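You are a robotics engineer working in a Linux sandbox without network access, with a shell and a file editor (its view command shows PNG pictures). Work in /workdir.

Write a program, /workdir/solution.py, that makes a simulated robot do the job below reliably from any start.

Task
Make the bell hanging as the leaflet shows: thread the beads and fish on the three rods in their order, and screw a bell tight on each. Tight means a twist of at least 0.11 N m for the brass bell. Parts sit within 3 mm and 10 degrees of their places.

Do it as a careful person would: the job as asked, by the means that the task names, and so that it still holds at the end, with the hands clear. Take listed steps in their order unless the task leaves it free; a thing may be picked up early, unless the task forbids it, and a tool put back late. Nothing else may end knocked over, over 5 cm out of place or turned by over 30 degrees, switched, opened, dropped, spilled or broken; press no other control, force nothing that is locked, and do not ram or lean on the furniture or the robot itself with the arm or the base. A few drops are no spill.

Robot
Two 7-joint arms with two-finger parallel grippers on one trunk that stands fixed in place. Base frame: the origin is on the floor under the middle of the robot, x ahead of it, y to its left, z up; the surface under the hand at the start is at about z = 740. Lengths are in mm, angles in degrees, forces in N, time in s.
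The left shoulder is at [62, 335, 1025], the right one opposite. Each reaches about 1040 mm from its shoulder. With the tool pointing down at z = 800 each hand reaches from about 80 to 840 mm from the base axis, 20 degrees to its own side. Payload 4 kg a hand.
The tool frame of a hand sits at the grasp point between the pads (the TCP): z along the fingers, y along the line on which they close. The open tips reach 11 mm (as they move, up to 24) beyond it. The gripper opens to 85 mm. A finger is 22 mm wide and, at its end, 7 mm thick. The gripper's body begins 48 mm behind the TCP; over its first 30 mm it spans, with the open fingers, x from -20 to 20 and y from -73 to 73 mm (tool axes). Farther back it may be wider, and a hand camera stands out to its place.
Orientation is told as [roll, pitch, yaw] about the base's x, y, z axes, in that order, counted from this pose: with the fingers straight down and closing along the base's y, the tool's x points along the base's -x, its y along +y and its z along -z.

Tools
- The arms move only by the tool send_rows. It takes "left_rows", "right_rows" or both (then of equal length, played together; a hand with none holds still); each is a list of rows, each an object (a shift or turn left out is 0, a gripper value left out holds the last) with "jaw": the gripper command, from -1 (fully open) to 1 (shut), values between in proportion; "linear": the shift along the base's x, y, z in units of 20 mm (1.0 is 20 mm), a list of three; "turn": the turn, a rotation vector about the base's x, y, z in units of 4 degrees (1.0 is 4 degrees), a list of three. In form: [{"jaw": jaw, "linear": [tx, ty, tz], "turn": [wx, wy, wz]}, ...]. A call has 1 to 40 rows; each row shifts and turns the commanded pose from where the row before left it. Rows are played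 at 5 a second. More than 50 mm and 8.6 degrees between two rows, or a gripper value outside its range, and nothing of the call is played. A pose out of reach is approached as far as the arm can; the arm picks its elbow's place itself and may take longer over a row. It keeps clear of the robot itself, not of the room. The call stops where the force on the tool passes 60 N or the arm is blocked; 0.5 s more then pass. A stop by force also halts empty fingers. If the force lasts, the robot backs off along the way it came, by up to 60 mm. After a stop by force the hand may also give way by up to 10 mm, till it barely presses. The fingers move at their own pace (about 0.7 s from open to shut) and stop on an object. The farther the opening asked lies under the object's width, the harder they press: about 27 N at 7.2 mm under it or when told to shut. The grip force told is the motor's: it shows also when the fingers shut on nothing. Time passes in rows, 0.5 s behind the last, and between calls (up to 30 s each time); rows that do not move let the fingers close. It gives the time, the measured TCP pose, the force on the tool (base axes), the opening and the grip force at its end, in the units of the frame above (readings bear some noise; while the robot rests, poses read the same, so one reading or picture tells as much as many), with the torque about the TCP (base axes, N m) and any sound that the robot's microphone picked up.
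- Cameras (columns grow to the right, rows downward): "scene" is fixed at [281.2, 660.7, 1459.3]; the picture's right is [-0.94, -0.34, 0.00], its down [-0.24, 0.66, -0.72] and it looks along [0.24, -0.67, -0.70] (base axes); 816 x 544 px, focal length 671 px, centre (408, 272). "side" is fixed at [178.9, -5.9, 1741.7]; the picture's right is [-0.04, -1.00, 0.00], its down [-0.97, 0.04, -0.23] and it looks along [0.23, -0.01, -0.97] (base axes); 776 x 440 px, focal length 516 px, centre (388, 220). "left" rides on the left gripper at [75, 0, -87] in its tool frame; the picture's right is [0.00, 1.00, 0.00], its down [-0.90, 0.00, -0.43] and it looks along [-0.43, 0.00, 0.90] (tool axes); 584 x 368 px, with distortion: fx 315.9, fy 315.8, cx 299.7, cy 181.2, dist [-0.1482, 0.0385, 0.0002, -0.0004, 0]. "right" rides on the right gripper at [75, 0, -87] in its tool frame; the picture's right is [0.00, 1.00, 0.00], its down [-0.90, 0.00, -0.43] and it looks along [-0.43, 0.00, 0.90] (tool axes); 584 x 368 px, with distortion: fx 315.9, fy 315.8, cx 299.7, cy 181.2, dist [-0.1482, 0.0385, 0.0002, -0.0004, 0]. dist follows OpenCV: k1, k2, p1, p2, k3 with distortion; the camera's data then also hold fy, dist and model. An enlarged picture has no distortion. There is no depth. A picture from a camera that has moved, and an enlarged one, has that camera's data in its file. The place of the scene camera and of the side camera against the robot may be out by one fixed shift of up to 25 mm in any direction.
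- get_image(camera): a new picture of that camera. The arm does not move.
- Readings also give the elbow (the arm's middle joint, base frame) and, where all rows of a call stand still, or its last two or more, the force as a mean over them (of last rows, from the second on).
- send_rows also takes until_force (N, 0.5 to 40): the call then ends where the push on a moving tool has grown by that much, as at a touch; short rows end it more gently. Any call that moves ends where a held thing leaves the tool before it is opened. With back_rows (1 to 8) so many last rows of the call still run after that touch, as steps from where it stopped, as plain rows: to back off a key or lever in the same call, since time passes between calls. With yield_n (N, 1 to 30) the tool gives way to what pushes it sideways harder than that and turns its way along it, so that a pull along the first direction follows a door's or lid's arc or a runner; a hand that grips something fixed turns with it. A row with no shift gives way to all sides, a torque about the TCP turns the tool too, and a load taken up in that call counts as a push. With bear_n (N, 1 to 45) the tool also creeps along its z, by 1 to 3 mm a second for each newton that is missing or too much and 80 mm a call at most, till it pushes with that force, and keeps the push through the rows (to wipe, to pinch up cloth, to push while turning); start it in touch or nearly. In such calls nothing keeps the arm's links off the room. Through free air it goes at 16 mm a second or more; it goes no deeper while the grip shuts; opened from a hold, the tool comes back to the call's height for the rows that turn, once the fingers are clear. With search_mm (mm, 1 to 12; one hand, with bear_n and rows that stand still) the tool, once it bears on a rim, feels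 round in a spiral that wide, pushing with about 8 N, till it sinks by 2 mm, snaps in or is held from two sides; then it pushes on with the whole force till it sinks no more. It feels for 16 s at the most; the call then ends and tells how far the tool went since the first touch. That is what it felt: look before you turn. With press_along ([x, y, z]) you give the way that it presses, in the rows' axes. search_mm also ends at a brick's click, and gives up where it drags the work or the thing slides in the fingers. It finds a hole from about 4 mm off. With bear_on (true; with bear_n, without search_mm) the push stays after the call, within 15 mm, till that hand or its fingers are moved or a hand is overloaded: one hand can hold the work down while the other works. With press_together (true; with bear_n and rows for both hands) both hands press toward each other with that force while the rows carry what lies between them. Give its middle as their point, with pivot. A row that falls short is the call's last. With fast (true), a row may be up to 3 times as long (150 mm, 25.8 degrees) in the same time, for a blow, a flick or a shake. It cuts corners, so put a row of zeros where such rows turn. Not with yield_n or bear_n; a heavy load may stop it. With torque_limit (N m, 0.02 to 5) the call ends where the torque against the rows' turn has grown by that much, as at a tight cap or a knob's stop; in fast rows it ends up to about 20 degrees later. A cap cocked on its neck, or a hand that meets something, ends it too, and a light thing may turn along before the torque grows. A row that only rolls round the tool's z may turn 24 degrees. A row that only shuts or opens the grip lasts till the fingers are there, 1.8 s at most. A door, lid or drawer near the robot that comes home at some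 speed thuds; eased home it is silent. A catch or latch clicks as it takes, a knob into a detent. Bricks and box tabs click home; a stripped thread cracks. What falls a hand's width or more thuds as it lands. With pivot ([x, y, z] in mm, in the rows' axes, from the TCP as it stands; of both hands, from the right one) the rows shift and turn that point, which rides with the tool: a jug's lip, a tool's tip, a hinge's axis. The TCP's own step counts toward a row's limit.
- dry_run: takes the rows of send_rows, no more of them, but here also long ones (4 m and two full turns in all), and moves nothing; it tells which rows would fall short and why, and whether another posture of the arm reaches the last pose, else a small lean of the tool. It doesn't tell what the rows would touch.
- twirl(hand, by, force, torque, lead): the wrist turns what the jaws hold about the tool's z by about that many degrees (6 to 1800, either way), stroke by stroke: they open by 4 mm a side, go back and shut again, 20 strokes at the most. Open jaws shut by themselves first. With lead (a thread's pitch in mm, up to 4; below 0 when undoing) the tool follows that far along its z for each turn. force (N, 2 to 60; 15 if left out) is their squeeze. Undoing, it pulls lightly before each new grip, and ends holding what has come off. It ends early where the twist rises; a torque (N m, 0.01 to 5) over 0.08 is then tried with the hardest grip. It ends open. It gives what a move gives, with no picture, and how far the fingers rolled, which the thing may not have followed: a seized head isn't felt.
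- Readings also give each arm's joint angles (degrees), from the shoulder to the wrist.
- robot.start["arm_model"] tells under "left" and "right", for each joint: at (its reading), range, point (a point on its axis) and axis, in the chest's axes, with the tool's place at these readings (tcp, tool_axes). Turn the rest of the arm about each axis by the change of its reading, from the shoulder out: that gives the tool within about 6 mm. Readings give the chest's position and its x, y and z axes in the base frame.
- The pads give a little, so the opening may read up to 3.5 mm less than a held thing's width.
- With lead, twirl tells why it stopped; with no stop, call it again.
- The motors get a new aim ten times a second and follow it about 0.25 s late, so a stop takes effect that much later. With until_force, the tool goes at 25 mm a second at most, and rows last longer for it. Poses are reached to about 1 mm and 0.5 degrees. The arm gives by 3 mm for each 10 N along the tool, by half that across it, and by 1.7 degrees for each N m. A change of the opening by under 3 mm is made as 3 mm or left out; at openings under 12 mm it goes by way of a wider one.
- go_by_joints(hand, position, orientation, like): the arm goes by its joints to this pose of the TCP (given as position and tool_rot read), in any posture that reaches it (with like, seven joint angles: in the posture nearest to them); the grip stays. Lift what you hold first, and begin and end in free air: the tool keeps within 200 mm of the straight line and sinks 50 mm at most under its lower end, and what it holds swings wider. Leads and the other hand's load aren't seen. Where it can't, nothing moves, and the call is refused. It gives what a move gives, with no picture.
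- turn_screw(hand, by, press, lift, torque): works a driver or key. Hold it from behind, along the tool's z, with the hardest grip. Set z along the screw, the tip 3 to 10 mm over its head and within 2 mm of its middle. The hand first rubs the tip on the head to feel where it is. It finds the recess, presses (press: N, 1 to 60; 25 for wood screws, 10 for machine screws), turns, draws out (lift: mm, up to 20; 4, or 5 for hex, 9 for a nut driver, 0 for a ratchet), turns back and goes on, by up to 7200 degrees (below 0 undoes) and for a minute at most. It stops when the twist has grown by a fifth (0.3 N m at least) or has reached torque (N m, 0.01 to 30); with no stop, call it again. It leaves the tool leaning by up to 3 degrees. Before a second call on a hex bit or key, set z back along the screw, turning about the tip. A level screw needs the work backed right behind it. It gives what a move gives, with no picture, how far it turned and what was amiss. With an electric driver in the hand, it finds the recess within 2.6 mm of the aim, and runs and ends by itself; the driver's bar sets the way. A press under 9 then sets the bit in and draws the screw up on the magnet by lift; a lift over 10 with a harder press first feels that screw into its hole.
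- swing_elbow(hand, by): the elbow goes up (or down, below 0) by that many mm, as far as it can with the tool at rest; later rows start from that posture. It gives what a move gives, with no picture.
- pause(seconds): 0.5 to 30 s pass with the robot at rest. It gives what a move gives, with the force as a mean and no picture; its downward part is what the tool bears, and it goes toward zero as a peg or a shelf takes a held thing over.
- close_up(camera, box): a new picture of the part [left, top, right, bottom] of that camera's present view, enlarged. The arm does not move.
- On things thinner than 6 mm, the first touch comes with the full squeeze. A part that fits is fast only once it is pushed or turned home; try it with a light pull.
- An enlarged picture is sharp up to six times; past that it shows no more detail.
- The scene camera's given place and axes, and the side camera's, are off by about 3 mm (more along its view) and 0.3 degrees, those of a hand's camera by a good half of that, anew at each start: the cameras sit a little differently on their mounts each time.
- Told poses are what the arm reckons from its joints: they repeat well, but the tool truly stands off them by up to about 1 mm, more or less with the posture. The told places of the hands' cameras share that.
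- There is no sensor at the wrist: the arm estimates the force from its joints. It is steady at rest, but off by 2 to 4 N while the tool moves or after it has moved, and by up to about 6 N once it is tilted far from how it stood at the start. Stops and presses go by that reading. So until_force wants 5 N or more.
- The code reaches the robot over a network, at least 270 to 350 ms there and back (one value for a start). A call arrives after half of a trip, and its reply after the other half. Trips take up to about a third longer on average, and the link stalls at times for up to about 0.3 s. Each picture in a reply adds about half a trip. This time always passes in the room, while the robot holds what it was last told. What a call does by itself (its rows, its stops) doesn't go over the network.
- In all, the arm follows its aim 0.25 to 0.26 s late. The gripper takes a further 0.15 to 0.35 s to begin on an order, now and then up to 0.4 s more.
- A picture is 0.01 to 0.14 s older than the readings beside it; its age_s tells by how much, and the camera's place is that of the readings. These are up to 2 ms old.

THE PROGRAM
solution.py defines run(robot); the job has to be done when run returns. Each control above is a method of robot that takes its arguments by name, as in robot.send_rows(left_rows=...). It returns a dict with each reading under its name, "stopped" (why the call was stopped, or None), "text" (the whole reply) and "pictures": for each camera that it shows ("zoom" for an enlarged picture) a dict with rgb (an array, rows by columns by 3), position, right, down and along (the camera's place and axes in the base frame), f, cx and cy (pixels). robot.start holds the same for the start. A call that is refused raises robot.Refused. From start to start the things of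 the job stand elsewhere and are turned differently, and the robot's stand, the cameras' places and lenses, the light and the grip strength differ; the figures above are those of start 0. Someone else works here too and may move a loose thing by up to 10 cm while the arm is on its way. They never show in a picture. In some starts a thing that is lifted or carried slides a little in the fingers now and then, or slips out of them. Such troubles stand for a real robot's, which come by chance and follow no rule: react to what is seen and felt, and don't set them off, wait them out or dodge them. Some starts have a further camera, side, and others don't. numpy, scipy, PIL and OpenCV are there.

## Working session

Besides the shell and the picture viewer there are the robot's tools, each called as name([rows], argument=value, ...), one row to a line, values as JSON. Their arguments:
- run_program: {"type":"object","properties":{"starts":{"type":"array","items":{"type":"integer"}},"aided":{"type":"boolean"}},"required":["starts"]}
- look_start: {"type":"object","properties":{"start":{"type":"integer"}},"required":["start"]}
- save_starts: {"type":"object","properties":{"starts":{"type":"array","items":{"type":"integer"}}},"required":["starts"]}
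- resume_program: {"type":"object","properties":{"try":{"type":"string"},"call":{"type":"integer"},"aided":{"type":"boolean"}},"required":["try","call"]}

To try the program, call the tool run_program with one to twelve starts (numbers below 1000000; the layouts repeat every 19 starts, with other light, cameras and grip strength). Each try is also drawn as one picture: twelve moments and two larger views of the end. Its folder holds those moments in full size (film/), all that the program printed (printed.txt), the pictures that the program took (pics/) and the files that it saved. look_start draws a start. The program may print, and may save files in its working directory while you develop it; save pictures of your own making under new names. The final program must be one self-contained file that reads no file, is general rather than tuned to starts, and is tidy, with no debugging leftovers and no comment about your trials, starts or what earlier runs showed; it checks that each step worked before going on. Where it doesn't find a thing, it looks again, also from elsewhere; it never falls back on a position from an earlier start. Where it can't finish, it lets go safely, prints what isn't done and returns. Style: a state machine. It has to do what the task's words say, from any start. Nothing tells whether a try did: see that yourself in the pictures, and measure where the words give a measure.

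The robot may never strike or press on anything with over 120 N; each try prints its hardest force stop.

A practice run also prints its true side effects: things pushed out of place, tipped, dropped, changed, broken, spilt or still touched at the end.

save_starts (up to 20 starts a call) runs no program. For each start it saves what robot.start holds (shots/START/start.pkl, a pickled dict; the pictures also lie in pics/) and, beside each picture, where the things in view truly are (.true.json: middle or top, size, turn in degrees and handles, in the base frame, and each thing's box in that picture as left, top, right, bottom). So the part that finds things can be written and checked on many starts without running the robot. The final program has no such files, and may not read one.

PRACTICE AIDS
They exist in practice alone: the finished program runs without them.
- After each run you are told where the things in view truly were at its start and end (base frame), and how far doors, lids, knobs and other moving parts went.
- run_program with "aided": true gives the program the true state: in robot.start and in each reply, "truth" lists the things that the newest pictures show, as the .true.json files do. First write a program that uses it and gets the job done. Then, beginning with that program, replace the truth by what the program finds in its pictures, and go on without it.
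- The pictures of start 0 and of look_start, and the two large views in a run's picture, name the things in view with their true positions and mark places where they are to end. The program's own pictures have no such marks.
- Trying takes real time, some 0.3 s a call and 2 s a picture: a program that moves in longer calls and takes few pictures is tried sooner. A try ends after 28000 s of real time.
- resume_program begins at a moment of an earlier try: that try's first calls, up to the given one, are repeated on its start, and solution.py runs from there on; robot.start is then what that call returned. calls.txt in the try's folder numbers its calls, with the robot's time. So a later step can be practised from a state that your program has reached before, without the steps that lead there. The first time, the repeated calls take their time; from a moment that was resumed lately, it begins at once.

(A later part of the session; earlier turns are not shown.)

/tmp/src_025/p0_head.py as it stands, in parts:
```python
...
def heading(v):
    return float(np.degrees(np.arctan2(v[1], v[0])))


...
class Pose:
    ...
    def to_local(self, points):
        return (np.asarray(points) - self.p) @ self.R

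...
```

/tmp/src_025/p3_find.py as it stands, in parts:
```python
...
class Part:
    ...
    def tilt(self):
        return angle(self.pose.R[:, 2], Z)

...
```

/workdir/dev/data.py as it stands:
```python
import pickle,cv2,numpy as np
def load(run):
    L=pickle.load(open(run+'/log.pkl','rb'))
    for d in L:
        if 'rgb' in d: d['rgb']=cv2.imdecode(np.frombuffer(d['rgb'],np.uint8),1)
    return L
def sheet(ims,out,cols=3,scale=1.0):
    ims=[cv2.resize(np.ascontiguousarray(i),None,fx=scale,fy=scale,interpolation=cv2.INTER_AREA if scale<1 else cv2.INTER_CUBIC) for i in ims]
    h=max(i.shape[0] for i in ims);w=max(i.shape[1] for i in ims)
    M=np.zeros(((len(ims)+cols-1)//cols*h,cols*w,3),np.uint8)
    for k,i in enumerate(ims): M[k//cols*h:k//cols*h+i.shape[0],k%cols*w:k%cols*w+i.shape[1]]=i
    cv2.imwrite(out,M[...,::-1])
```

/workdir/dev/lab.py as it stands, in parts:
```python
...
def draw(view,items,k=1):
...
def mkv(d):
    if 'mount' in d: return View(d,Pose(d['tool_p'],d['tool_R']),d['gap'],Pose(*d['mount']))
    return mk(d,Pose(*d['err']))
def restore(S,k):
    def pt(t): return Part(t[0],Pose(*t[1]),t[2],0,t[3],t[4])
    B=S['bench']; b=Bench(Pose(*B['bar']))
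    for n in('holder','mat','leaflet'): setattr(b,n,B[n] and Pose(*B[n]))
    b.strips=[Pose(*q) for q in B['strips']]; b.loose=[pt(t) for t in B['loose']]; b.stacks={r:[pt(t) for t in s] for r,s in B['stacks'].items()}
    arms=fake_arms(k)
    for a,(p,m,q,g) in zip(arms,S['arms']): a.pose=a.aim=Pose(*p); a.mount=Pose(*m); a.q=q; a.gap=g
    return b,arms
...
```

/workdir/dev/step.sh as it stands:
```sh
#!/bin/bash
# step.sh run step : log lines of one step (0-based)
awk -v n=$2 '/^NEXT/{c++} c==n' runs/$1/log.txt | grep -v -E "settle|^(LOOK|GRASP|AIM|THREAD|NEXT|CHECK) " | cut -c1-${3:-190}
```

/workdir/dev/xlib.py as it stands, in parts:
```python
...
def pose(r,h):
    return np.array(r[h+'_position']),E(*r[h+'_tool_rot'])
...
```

run_program(starts=[103,104,105,106,107,108], aided=true)

```text
start 103: the program ran to its end; ended at 2712 s after 1395 calls; force stops 0; side effects: none; picture: runs/025_start103/film.png
truly, at the start (base frame, mm): red barrel bead middle [362.0, -139.0, 756.0], turned 65.0 degrees; green fish middle [285.0, 154.0, 759.0], turned -172.0 degrees; yellow barrel bead middle [374.0, -16.0, 756.0], turned -114.0 degrees; yellow barrel bead middle [401.0, -160.0, 756.0], turned 86.0 degrees; orange fish middle [312.0, 32.0, 762.0], turned -61.0 degrees; white barrel bead middle [395.0, -203.0, 756.0], turned -76.0 degrees; blue fish middle [288.0, 288.0, 760.0], turned -153.0 degrees; red barrel bead middle [372.0, 275.0, 756.0], turned -161.0 degrees; red barrel bead middle [545.0, -220.0, 756.0], turned -141.0 degrees; green fish middle [449.0, 188.0, 772.0], turned -20.0 degrees; yellow barrel bead middle [430.0, 76.0, 756.0], turned 170.0 degrees; brass bell middle [413.0, -266.0, 778.0], turned 158.0 degrees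; brass bell middle [475.0, -343.0, 756.0], turned 10.0 degrees; brass bell middle [420.0, -82.0, 768.0], turned -68.0 degrees; bell peg strip middle [465.0, -280.0, 757.0], turned -90.0 degrees; fish peg strip middle [465.0, 210.0, 763.0], turned -90.0 degrees
truly, at the end (base frame, mm): red barrel bead middle [362.0, -139.0, 756.0], turned 65.0 degrees; green fish middle [500.0, 94.0, 808.0], turned -90.0 degrees; yellow barrel bead middle [500.0, 100.0, 831.0], turned -82.0 degrees; yellow barrel bead middle [501.0, -80.0, 831.0], turned 95.0 degrees; orange fish middle [500.0, 5.0, 808.0], turned -93.0 degrees; white barrel bead middle [500.0, 11.0, 831.0], turned -66.0 degrees; blue fish middle [411.0, -17.0, 755.0], turned -105.0 degrees; red barrel bead middle [499.0, 100.0, 785.0], turned -162.0 degrees; red barrel bead middle [501.0, -80.0, 785.0], turned -104.0 degrees; green fish middle [501.0, -86.0, 808.0], turned -86.0 degrees; yellow barrel bead middle [500.0, 10.0, 785.0], turned -73.0 degrees; brass bell middle [413.0, -266.0, 778.0], turned 158.0 degrees; brass bell middle [475.0, -343.0, 756.0], turned 10.0 degrees; brass bell middle [420.0, -82.0, 768.0], turned -72.0 degrees; bell peg strip middle [465.0, -280.0, 757.0], turned -90.0 degrees; fish peg strip middle [465.0, 210.0, 763.0], turned -90.0 degrees
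left 5
t=2712 3:search>choose 3:search>choose 3:aim>set_down 4:search>choose 4:aim>set_down 4:search>search 4:search>choose 4:aim>set_down 4:aim>set_down 4:check>inspect 4:inspect>straighten 5:aim>set_down 5:grasp>look 5:look>choose 5:aim>set_down 5:search>choose 5:aim>set_down 5:set_down!Dropped 5:search>choose 
skews [0, -4, 4]

start 104: the program ran to its end; ended at 1660 s after 940 calls; force stops 0; side effects: none; picture: runs/025_start104/film.png
truly, at the start (base frame, mm): red barrel bead middle [324.0, -110.0, 756.0], turned 27.0 degrees; green fish middle [493.0, 211.0, 772.0], turned 147.0 degrees; yellow barrel bead middle [526.0, 106.0, 756.0], turned 129.0 degrees; yellow barrel bead middle [318.0, -191.0, 756.0], turned -166.0 degrees; orange fish middle [252.0, 15.0, 762.0], turned 106.0 degrees; white barrel bead middle [435.0, -190.0, 756.0], turned -90.0 degrees; blue fish middle [553.0, -10.0, 762.0], turned 50.0 degrees; red barrel bead middle [353.0, 157.0, 756.0], turned -88.0 degrees; red barrel bead middle [559.0, -105.0, 756.0], turned 75.0 degrees; green fish middle [282.0, 111.0, 762.0], turned 130.0 degrees; yellow barrel bead middle [531.0, 296.0, 756.0], turned -11.0 degrees; brass bell middle [380.0, -115.0, 768.0], turned -111.0 degrees; brass bell middle [405.0, -307.0, 778.0], turned -105.0 degrees; brass bell middle [295.0, -328.0, 768.0], turned 164.0 degrees; hanging bar middle [450.0, 10.0, 825.0], turned -90.0 degrees; bell peg strip middle [415.0, -280.0, 757.0], turned -90.0 degrees
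truly, at the end (base frame, mm): red barrel bead middle [324.0, -110.0, 756.0], turned 27.0 degrees; green fish middle [451.0, -85.0, 808.0], turned -90.0 degrees; yellow barrel bead middle [450.0, 11.0, 785.0], turned 125.0 degrees; yellow barrel bead middle [451.0, -79.0, 831.0], turned -154.0 degrees; orange fish middle [451.0, 6.0, 808.0], turned -90.0 degrees; white barrel bead middle [451.0, 11.0, 831.0], turned -82.0 degrees; blue fish middle [451.0, 5.0, 854.0], turned -91.0 degrees; red barrel bead middle [451.0, 101.0, 785.0], turned -93.0 degrees; red barrel bead middle [450.0, -79.0, 785.0], turned 100.0 degrees; green fish middle [450.0, 95.0, 808.0], turned -90.0 degrees; yellow barrel bead middle [450.0, 101.0, 831.0], turned -24.0 degrees; brass bell middle [380.0, -115.0, 768.0], turned -112.0 degrees; brass bell middle [405.0, -307.0, 778.0], turned -105.0 degrees; brass bell middle [295.0, -328.0, 768.0], turned 164.0 degrees; bell peg strip middle [415.0, -280.0, 757.0], turned -90.0 degrees; fish peg strip middle [415.0, 210.0, 763.0], turned -90.0 degrees
left 4
t=1660 3:search>choose 3:search>choose 3:thread>aim 4:search>choose 4:aim>set_down 4:search>choose 4:aim>set_down 4:check>inspect 4:inspect>straighten 5:aim>set_down 5:search>choose 5:search>choose 5:aim>set_down 9:search>choose 9:aim>set_down 9:aim>set_down 9:search>choose 9:aim>set_down 9:check>inspect 9
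skews [-1, -2, 0, 0]

start 105: the program ran to its end; ended at 1883 s after 1051 calls; force stops 0; side effects: none; picture: runs/025_start105/film.png
truly, at the start (base frame, mm): red barrel bead middle [485.0, 27.0, 756.0], turned 96.0 degrees; green fish middle [370.0, 444.0, 762.0], turned 86.0 degrees; yellow barrel bead middle [381.0, 182.0, 756.0], turned 78.0 degrees; yellow barrel bead middle [529.0, -45.0, 756.0], turned -145.0 degrees; orange fish middle [313.0, 117.0, 747.0], turned 146.0 degrees; white barrel bead middle [476.0, -15.0, 756.0], turned 86.0 degrees; blue fish middle [367.0, 354.0, 765.0], turned 42.0 degrees; red barrel bead middle [434.0, 212.0, 756.0], turned 93.0 degrees; red barrel bead middle [403.0, -192.0, 748.0], turned 112.0 degrees; green fish middle [478.0, 288.0, 762.0], turned 42.0 degrees; yellow barrel bead middle [350.0, 256.0, 756.0], turned 0.0 degrees; brass bell middle [428.0, 27.0, 768.0], turned 153.0 degrees; brass bell middle [515.0, -130.0, 778.0], turned -90.0 degrees; brass bell middle [562.0, -79.0, 764.0], turned 20.0 degrees; hanging bar middle [550.0, 160.0, 825.0], turned -90.0 degrees; fish peg strip middle [515.0, 360.0, 763.0], turned -90.0 degrees
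truly, at the end (base frame, mm): red barrel bead middle [551.0, 74.0, 785.0], turned 90.0 degrees; green fish middle [550.0, 249.0, 808.0], turned -90.0 degrees; yellow barrel bead middle [550.0, 165.0, 785.0], turned 75.0 degrees; yellow barrel bead middle [551.0, 75.0, 831.0], turned -136.0 degrees; orange fish middle [550.0, 158.0, 808.0], turned -85.0 degrees; white barrel bead middle [550.0, 164.0, 831.0], turned 74.0 degrees; blue fish middle [550.0, 159.0, 854.0], turned -90.0 degrees; red barrel bead middle [550.0, 255.0, 785.0], turned 103.0 degrees; red barrel bead middle [403.0, -192.0, 748.0], turned 112.0 degrees; green fish middle [551.0, 69.0, 808.0], turned -94.0 degrees; yellow barrel bead middle [550.0, 255.0, 831.0], turned -5.0 degrees; brass bell middle [428.0, 27.0, 768.0], turned 153.0 degrees; brass bell middle [515.0, -130.0, 778.0], turned -90.0 degrees; brass bell middle [560.0, -80.0, 763.0], turned 21.0 degrees; fish peg strip middle [515.0, 360.0, 763.0], turned -90.0 degrees
left 4
t=1883 3:search>choose 3:search>choose 4:aim>set_down 4:search>search 4:search>search 4:search>choose 4:choose>search 4:search>choose 4:choose>search 4:search>choose 4:aim>set_down 4:search>choose 4:aim>set_down 5:aim>set_down 5:search>choose 5:search>choose 5:thread>aim 6:thread>aim 9:search>choose 9:aim>
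skews [-1, 0, 4, -4]

start 106: the program ran to its end; ended at 2334 s after 1279 calls; force stops 0; side effects: none; picture: runs/025_start106/film.png
truly, at the start (base frame, mm): red barrel bead middle [420.0, -245.0, 756.0], turned -90.0 degrees; green fish middle [511.0, 285.0, 762.0], turned -164.0 degrees; yellow barrel bead middle [360.0, 96.0, 756.0], turned -37.0 degrees; yellow barrel bead middle [476.0, -237.0, 756.0], turned 14.0 degrees; orange fish middle [393.0, -97.0, 762.0], turned 140.0 degrees; white barrel bead middle [421.0, -189.0, 756.0], turned -130.0 degrees; blue fish middle [385.0, 257.0, 762.0], turned 116.0 degrees; red barrel bead middle [465.0, 27.0, 756.0], turned 49.0 degrees; red barrel bead middle [412.0, 2.0, 756.0], turned 132.0 degrees; green fish middle [662.0, -156.0, 762.0], turned 154.0 degrees; yellow barrel bead middle [432.0, 234.0, 756.0], turned 117.0 degrees; brass bell middle [402.0, -293.0, 763.0], turned 11.0 degrees; brass bell middle [501.0, -282.0, 763.0], turned 172.0 degrees; brass bell middle [677.0, -289.0, 768.0], turned 142.0 degrees; hanging bar middle [550.0, -40.0, 825.0], turned -90.0 degrees; bar holder middle [550.0, -40.0, 758.0], turned -90.0 degrees
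truly, at the end (base frame, mm): red barrel bead middle [550.0, -129.0, 785.0], turned -92.0 degrees; green fish middle [550.0, -135.0, 808.0], turned -90.0 degrees; yellow barrel bead middle [551.0, 51.0, 831.0], turned -24.0 degrees; yellow barrel bead middle [551.0, -39.0, 785.0], turned 33.0 degrees; orange fish middle [551.0, -45.0, 808.0], turned -88.0 degrees; white barrel bead middle [550.0, -39.0, 831.0], turned -127.0 degrees; blue fish middle [566.0, -18.0, 791.0], turned -73.0 degrees; red barrel bead middle [550.0, 51.0, 785.0], turned 31.0 degrees; red barrel bead middle [397.0, -11.0, 756.0], turned 130.0 degrees; green fish middle [550.0, 45.0, 808.0], turned -90.0 degrees; yellow barrel bead middle [551.0, -129.0, 831.0], turned 123.0 degrees; brass bell middle [402.0, -293.0, 764.0], turned 10.0 degrees; brass bell middle [501.0, -282.0, 763.0], turned 172.0 degrees; brass bell middle [677.0, -289.0, 768.0], turned 142.0 degrees; bell peg strip middle [515.0, -330.0, 757.0], turned -90.0 degrees
left 5
t=2334 3:search>choose 3:search>choose 3:aim>set_down 4:search>choose 4:aim>set_down 4:set_down!Dropped 4:search>choose 4:aim>set_down 4:aim!Dropped 4:search>choose 4:search>choose 5:choose>search 5:search>choose 5:choose>push_free 5:push_free>search 5:search>choose 5:search>choose 5:aim>set_down 5:search>
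skews [0, 2, 1]

start 107: the program ran to its end; ended at 1532 s after 801 calls; force stops 0; side effects: none; picture: runs/025_start107/film.png
truly, at the start (base frame, mm): red barrel bead middle [320.0, -195.0, 756.0], turned -90.0 degrees; green fish middle [229.0, -87.0, 751.0], turned -27.0 degrees; yellow barrel bead middle [575.0, 242.0, 756.0], turned 92.0 degrees; yellow barrel bead middle [333.0, -127.0, 756.0], turned -7.0 degrees; orange fish middle [345.0, 330.0, 762.0], turned 2.0 degrees; white barrel bead middle [423.0, -159.0, 756.0], turned -147.0 degrees; blue fish middle [353.0, -86.0, 762.0], turned -176.0 degrees; red barrel bead middle [253.0, 28.0, 756.0], turned -75.0 degrees; red barrel bead middle [311.0, -29.0, 756.0], turned -21.0 degrees; green fish middle [518.0, -84.0, 762.0], turned -84.0 degrees; yellow barrel bead middle [564.0, -17.0, 756.0], turned 30.0 degrees; brass bell middle [307.0, -298.0, 768.0], turned 41.0 degrees; brass bell middle [369.0, -178.0, 768.0], turned 75.0 degrees; brass bell middle [549.0, -282.0, 768.0], turned -19.0 degrees; bell peg strip middle [415.0, -280.0, 757.0], turned -90.0 degrees; hanging bar middle [450.0, 10.0, 825.0], turned -90.0 degrees
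truly, at the end (base frame, mm): red barrel bead middle [450.0, -79.0, 785.0], turned -88.0 degrees; green fish middle [450.0, 95.0, 808.0], turned -90.0 degrees; yellow barrel bead middle [575.0, 242.0, 756.0], turned 92.0 degrees; yellow barrel bead middle [333.0, -127.0, 756.0], turned -7.0 degrees; orange fish middle [450.0, 5.0, 808.0], turned -90.0 degrees; white barrel bead middle [423.0, -159.0, 756.0], turned -147.0 degrees; blue fish middle [325.0, 40.0, 762.0], turned -179.0 degrees; red barrel bead middle [253.0, 28.0, 756.0], turned -75.0 degrees; red barrel bead middle [450.0, 100.0, 785.0], turned -13.0 degrees; green fish middle [487.0, 113.0, 762.0], turned -90.0 degrees; yellow barrel bead middle [450.0, 11.0, 785.0], turned 52.0 degrees; brass bell middle [307.0, -298.0, 768.0], turned 41.0 degrees; brass bell middle [369.0, -178.0, 768.0], turned 75.0 degrees; brass bell middle [549.0, -282.0, 768.0], turned -19.0 degrees; bell peg strip middle [415.0, -280.0, 757.0], turned -90.0 degrees; fish peg strip middle [415.0, 210.0, 763.0], turned -90.0 degrees
left 9
t=1532 3:search>choose 3:search>choose 3:aim>set_down 3:aim>set_down 3:aim>set_down 4:search>choose 4:aim>set_down 4:search>choose 4:grasp>set_down 4:look>choose 4:choose>push_free 4:push_free>search 4:search>choose 5:choose>search 5:search>choose 5:choose>push_free 5:push_free>search 5:search>choose 5:cho
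skews [-1, -1]

start 108: the program ran to its end; ended at 2606 s after 1331 calls; force stops 0; side effects: none; picture: runs/025_start108/film.png
truly, at the start (base frame, mm): red barrel bead middle [402.0, -80.0, 756.0], turned 103.0 degrees; green fish middle [280.0, -17.0, 762.0], turned -47.0 degrees; yellow barrel bead middle [572.0, 267.0, 756.0], turned 96.0 degrees; yellow barrel bead middle [411.0, -125.0, 756.0], turned 171.0 degrees; orange fish middle [277.0, 295.0, 766.0], turned -71.0 degrees; white barrel bead middle [308.0, -162.0, 756.0], turned -174.0 degrees; blue fish middle [377.0, 195.0, 762.0], turned 105.0 degrees; red barrel bead middle [363.0, 319.0, 756.0], turned 101.0 degrees; red barrel bead middle [352.0, 32.0, 756.0], turned 83.0 degrees; green fish middle [544.0, 71.0, 762.0], turned -75.0 degrees; yellow barrel bead middle [272.0, 138.0, 756.0], turned -36.0 degrees; brass bell middle [308.0, -82.0, 768.0], turned 40.0 degrees; brass bell middle [399.0, -217.0, 778.0], turned 2.0 degrees; brass bell middle [534.0, -192.0, 768.0], turned 162.0 degrees; fish peg strip middle [415.0, 260.0, 763.0], turned -90.0 degrees; hanging bar middle [450.0, 60.0, 825.0], turned -90.0 degrees
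truly, at the end (base frame, mm): red barrel bead middle [451.0, -29.0, 785.0], turned 117.0 degrees; green fish middle [451.0, -34.0, 808.0], turned -90.0 degrees; yellow barrel bead middle [450.0, 151.0, 831.0], turned 107.0 degrees; yellow barrel bead middle [451.0, 62.0, 785.0], turned 158.0 degrees; orange fish middle [449.0, 55.0, 808.0], turned -93.0 degrees; white barrel bead middle [450.0, 62.0, 831.0], turned 178.0 degrees; blue fish middle [450.0, 55.0, 854.0], turned -90.0 degrees; red barrel bead middle [363.0, 319.0, 756.0], turned 101.0 degrees; red barrel bead middle [450.0, 152.0, 785.0], turned 110.0 degrees; green fish middle [450.0, 146.0, 808.0], turned -90.0 degrees; yellow barrel bead middle [451.0, -29.0, 831.0], turned -27.0 degrees; brass bell middle [308.0, -82.0, 768.0], turned 40.0 degrees; brass bell middle [399.0, -217.0, 778.0], turned 2.0 degrees; brass bell middle [534.0, -192.0, 768.0], turned 162.0 degrees; fish peg strip middle [415.0, 261.0, 763.0], turned -90.0 degrees; bell peg strip middle [415.0, -230.0, 757.0], turned -90.0 degrees
left 4
t=2606 3:search>choose 3:search>search 3:search>search 3:search>choose 3:grasp>look 3:grasp>look 3:grasp>look 3:look>push_free 3:push_free>search 3:search>choose 3:choose>push_free 3:push_free>search 3:search>choose 3:choose>push_free 3:push_free>search 3:search>choose 3:choose>push_free 3:push_free>search
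skews [-1, 0, -3, 0]
```

```bash
cd /workdir; echo ==103; dev/step.sh 025_start103 9 175 | grep -v -E "^(SET_DOWN|CHOOSE)" | tail -60
```

```text
==103
    !! choose -> PUSH_FREE
PUSH_FREE #1203 t=2290 
    !! push_free -> SEARCH
SEARCH #1203 t=2290 ('blue fish', 'middle')
    loose 5 
    !! search -> CHOOSE
    !! choose -> PUSH_FREE
PUSH_FREE #1217 t=2321 
    !! push_free -> SEARCH
SEARCH #1217 t=2321 ('blue fish', 'middle')
    loose 5 
    !! search -> CHOOSE
    !! choose -> PUSH_FREE
PUSH_FREE #1232 t=2354 
    !! push_free -> SEARCH
SEARCH #1232 t=2354 ('blue fish', 'middle')
    loose 5 
    !! search -> CHOOSE
    !! choose -> PUSH_FREE
PUSH_FREE #1246 t=2391 
    !! push_free -> SEARCH
SEARCH #1246 t=2391 ('blue fish', 'middle')
    loose 4 [('belbell', 476, -343, 756, 0.73), ('belbell', 413, -265, 777, 0.59), ('belbell', 421, -81, 769, 0.68), ('redbead', 362, -138, 755, 0.65)]
    !! search -> CHOOSE
    !! choose -> SEARCH
SEARCH #1261 t=2421 ('blue fish', 'middle')
    loose 5 
    !! search -> CHOOSE
    !! choose -> PUSH_FREE
PUSH_FREE #1298 t=2511 
    !! push_free -> SEARCH
SEARCH #1298 t=2511 ('blue fish', 'middle')
    loose 4 [('belbell', 476, -343, 756, 0.73), ('belbell', 413, -265, 777, 0.59), ('belbell', 419, -82, 767, 0.68), ('redbead', 362, -139, 756, 0.72)]
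    !! search -> CHOOSE
    !! choose -> SEARCH
SEARCH #1312 t=2537 ('blue fish', 'middle')
    loose 5 
    !! search -> CHOOSE
    !! choose -> PUSH_FREE
PUSH_FREE #1316 t=2544 
    !! push_free -> SEARCH
SEARCH #1324 t=2569 ('blue fish', 'middle')
    loose 5 
    !! search -> CHOOSE
    blue fish [495.8 -28.4 825.6] tilt 26 yaw -73 sh 0.59  -> right middle cost 6.1 lean 20 yaw -81 slant 30 w 14+11 cpu 0.7
    blue fish [495.8 -28.4 825.6] tilt 26 yaw -73 sh 0.59 | true d=[-2.2  9.6 -4.4] yaw -92.0 tilt 37 -> right middle cost 5.7 lean 20 yaw -81 slant 30 w 14+11 cpu 4.3
    fit v354 blue fish [495.7 -29.  825.6] tilt 26 yaw -74 sh 0.28 moved [-0.  -0.6  0. ] | true d=[-2.3  9.  -4.4] yaw -92.0 tilt 37
    !! grasp -> LOOK
    blue fish [495.8 -28.4 825.6] tilt 26 yaw -73 sh 0.59 | true d=[-2.2  9.6 -4.4] yaw -92.0 tilt 37 -> right middle cost 5.7 lean 20 yaw -81 slant 30 w 14+11 cpu 3.6
    fit v358 blue fish [495.9 -29.3 825.6] tilt 26 yaw -74 sh 0.27 moved [ 0.2 -0.9  0. ] | true d=[-2.1  8.7 -4.4] yaw -92.0 tilt 37
    !! grasp -> LOOK
    blue fish [495.8 -28.4 825.6] tilt 26 yaw -73 sh 0.59 | true d=[-2.2  9.6 -4.4] yaw -92.0 tilt 37 -> right middle cost 5.7 lean 20 yaw -81 slant 30 w 14+11 cpu 3.4
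    fit v362 blue fish [495.9 -29.1 825.6] tilt 26 yaw -74 sh 0.26 moved [ 0.2 -0.6  0.1] | true d=[-2.1  8.9 -4.4] yaw -92.0 tilt 37
    !! grasp -> LOOK
    !! look -> PUSH_FREE
PUSH_FREE #1385 t=2684 
    !! push_free -> SEARCH
GIVE_UP #1392 t=2705 
FINISH #1392 t=2705 
END 2711.8
```

```bash
cd /workdir; echo ==107; dev/step.sh 025_start107 5 175 | grep -v -E "^(SET_DOWN|CHOOSE)" | head -40;  echo ==106; dev/step.sh 025_start106 9 175 | grep -v -E "^(SET_DOWN|CHOOSE)" | head -40
```

```text
==107
    !! choose -> SEARCH
SEARCH #524 t=961 ('green fish', 'right')
    loose 9 
    !! search -> CHOOSE
    !! choose -> PUSH_FREE
PUSH_FREE #539 t=989 
    !! push_free -> SEARCH
SEARCH #539 t=989 ('green fish', 'right')
    loose 9 
    !! search -> CHOOSE
    !! choose -> PUSH_FREE
PUSH_FREE #552 t=1012 
    !! push_free -> SEARCH
SEARCH #552 t=1012 ('green fish', 'right')
    loose 9 
    !! search -> CHOOSE
    !! choose -> PUSH_FREE
PUSH_FREE #565 t=1035 
    !! push_free -> SEARCH
SEARCH #565 t=1035 ('green fish', 'right')
    loose 9 
    !! search -> CHOOSE
    !! choose -> PUSH_FREE
PUSH_FREE #579 t=1062 
    !! push_free -> SEARCH
SEARCH #579 t=1062 ('green fish', 'right')
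    loose 9 
    !! search -> CHOOSE
    !! choose -> PUSH_FREE
PUSH_FREE #592 t=1088 
    !! push_free -> SEARCH
SEARCH #592 t=1088 ('green fish', 'right')
    loose 9 
    !! search -> CHOOSE
    !! choose -> PUSH_FREE
PUSH_FREE #605 t=1118 
    !! push_free -> SEARCH
SEARCH #605 t=1118 ('green fish', 'right')
    loose 9 
    !! search -> CHOOSE
==106
    blue fish [384.6 257.4 763.1] tilt 2 yaw 116 sh 0.78  -> left middle cost 2.8 lean 2 yaw 116 slant 0 w 14+11 cpu 0.4
    blue fish [384.5 257.3 762.5] tilt 0 yaw 116 sh 0.82 | true d=[-0.5  0.3  0.5] yaw 116.0 tilt 0 -> left middle cost 2.3 lean 0 yaw 116 slant 0 w 14+11 cpu 2.1
    fit v217 blue fish [384.5 257.3 762.8] tilt 0 yaw 116 sh 0.94 moved [ 0.  -0.1  0.3] | true d=[-0.5  0.3  0.8] yaw 116.0 tilt 0
    hold v219 gap 14.0 held [ 3.  -0.  21.5] d [ 1.  -0.  -1.4] dturn [-0.5  0.4  0. ] slant 1 sh 0.88 | true d=[-0.3  0.9 -0. ] yaw -90.0 tilt 1
    rod middle [550.5 -38.5 894.3] d [-0.1  0.8  0.3]
    HOOK DROP at [ 11.8 -53.7 154.2] bar [550.7 -38.5 777. ]
SEARCH #901 t=1604 ('blue fish', 'middle')
    loose 5 
    !! search -> CHOOSE
    blue fish [ 721.2 -272.   743.5] tilt 91 yaw 51 sh 0.76  -> right middle cost 27.7 lean 1 yaw -129 slant 90 w 29+11 cpu 2.7
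    blue fish [ 718.4 -269.2  746.3] tilt 88 yaw 51 sh 0.69 | true d=[ 0.4 -0.2 -0.7] yaw 52.0 tilt 90 -> right middle cost 26.5 lean 9 yaw -129 slant 90 w 29+11 cpu 5.1
    fit v229 blue fish [ 718.1 -269.4  746.4] tilt 89 yaw 52 sh 0.71 moved [-0.3 -0.2  0.4] | true d=[ 0.1 -0.4 -0.6] yaw 52.0 tilt 90
    !! aim -> SET_DOWN
    hold v230 gap 29.2 held [-0.5 -0.4 21.9] d [-0.5 -0.4 -1.2] dturn [ 0.2 -0.3  0.2] slant 90 sh 0.77 | true d=[0.3 0.  1. ] yaw 51.0 tilt 90
    blue fish [443.1  61.5 755.5] tilt 90 yaw 60 sh 0.00  -> right middle cost 17.1 lean 20 yaw -30 slant 70 w 56+11 cpu 0.6
    blue fish [444.1  62.  755.1] tilt 89 yaw 60 sh 0.73 | true d=[ 0.1 -0.   0.1] yaw 60.0 tilt 90 -> right middle cost 16.6 lean 21 yaw -30 slant 70 w 56+11 cpu 2.4
    fit v234 blue fish [444.  62. 755.] tilt 90 yaw 60 sh 0.83 moved [-0.1  0.  -0.1] | true d=[ 0. -0.  0.] yaw 60.0 tilt 90
    !! aim -> SET_DOWN
    hold v235 gap 57.2 held [ 0.2 -5.9 19.7] d [ 0.2 -0.4  0.8] dturn [ 0.3 -0.  -0.5] slant 70 sh 0.81 | true d=[ 1.2 -0.9 -0.7] yaw 61.0 tilt 90
    blue fish [ 428.2 -120.6  764.1] tilt 15 yaw 30 sh 0.00  -> right middle cost 2.3 lean 15 yaw 30 slant 0 w 14+11 cpu 0.3
    blue fish [ 432.1 -123.6  762.7] tilt 0 yaw 31 sh 0.76 | true d=[ 0.1 -0.6  0.7] yaw 30.0 tilt 0 -> right middle cost 2.0 lean 0 yaw -149 slant 0 w 14+11 cpu 2.4
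    fit v239 blue fish [ 431.9 -123.3  762.7] tilt 0 yaw 30 sh 0.88 moved [-0.2  0.3 -0.1] | true d=[-0.1 -0.3  0.7] yaw 30.0 tilt 0
    hold v241 gap 14.0 held [-4.6 -0.  23.8] d [-2.6 -0.   0.9] dturn [-0.3  1.6 -0.3] slant 2 sh 0.81 | true d=[-0.2  1.2 -0.8] yaw -90.0 tilt 0
    rod middle [550.7 -38.9 894.3] d [ 0.8 -0.1  0.3]
    stop send_rows #989 None [566.3 -15.7 953.1]   [-1.4 -1.5  1.5] {'heard': 'thud'} .0, 1.0]]
heard: thud
    HOOK DROP at [ 14.3  27.6 152.3] bar [550.7 -39.  777. ]
SEARCH #990 t=1781 ('blue fish', 'middle')
    loose 5 
    !! search -> CHOOSE
    !! choose -> PUSH_FREE
PUSH_FREE #1005 t=1805 
    !! push_free -> SEARCH
SEARCH #1005 t=1805 ('blue fish', 'middle')
    loose 5 
    !! search -> CHOOSE
    !! choose -> PUSH_FREE
PUSH_FREE #1020 t=1830 
    !! push_free -> SEARCH
SEARCH #1020 t=1830 ('blue fish', 'middle')
```

```bash
cd /workdir; cat > /tmp/t45.py <<'E'
# shows the views of the first search before a push_free in given step
exec(open('/workdir/dev/lab.py').read())
ims=[]
for r,step,nth in [a.split(':') for a in sys.argv[1:]]:
    r='runs/'+r; S=pickle.load(open(r+'/snaps.pkl','rb')); L=load(r); k=int(r.split('start')[-1])
    i=[i for i,s in enumerate(S) if s['state']=='push_free' and 14-len(s['todo'])==int(step)][int(nth)]
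    b,arms=restore(S[i],k); kind=S[i]['todo'][0][0]
    print(r,step,'view',S[i]['view'],'bar',b.bar.p,[(b.bar.to_local(p.pose.p).round(1),round(p.tilt()),round(heading(p.pose.R[:,0])),round(p.share,2),p.failures) for p in b.loose if p.kind==kind])
    print('   truth',[(np.array(t['centre'])-b.bar.p.round(),t['yaw'],t['tilt']) for t in L[S[i]['view']-1]['truth'] if t['name']==kind])
    for d in L[S[i]['view']-2:S[i]['view']]:
        v=mkv(d); ims.append(draw(v,[(p.shape,p.pose) for p in b.loose if p.kind==kind]))
sheet(ims,'view/a.png',cols=2 if len(ims)<=4 else 4,scale=1 if len(ims)<=4 else .8)
E
python /tmp/t45.py 025_start107:5:0 025_start106:9:0 025_start103:9:0 025_start108:3:2; grep -n "HOOK DROP" runs/025_start103/log.txt | tail -3
```

```text
runs/025_start107 5 view 128 bar [449.98  10.48 777.  ] [(array([ 28.3, 134.3, -13.2]), 4, -84, np.float64(0.81), 0)]
   truth [(array([ 0., 85., 31.]), -90.0, 0), (array([ 28., 129., -15.]), -84.0, 0)]
runs/025_start106 9 view 248 bar [550.42 -38.88 777.  ] [(array([13.7, 26.2, 14.9]), 1, -73, np.float64(0.75), 0)]
   truth [(array([16., 21., 14.]), -73.0, 0)]
runs/025_start103 9 view 226 bar [500.24  11.3  777.  ] [(array([ 38.2, -41.7,  -0.3]), 94, -111, np.float64(0.58), 0)]
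   truth [(array([ -2., -49.,  53.]), -92.0, 37)]
runs/025_start108 3 view 97 bar [449.65  60.35 777.  ] [(array([ -0.2, 154.2, -14.5]), 79, 115, np.float64(0.59), 1), (array([-24.1, 140.6,  -9. ]), 76, -161, np.float64(0.77), 4)]
   truth [(array([-28., 139., -11.]), -161.0, 75), (array([ -2., 160., -14.]), 117.0, 104)]
237:    HOOK DROP at [-12.  -67.3 107. ] bar [500.7  10.5 777. ]
287:    HOOK DROP at [ -28.8 -119.5  106.7] bar [501.2  11.1 777. ]
381:    HOOK DROP at [ -3.4 -29.4 155.4] bar [500.6  11.7 777. ]
```

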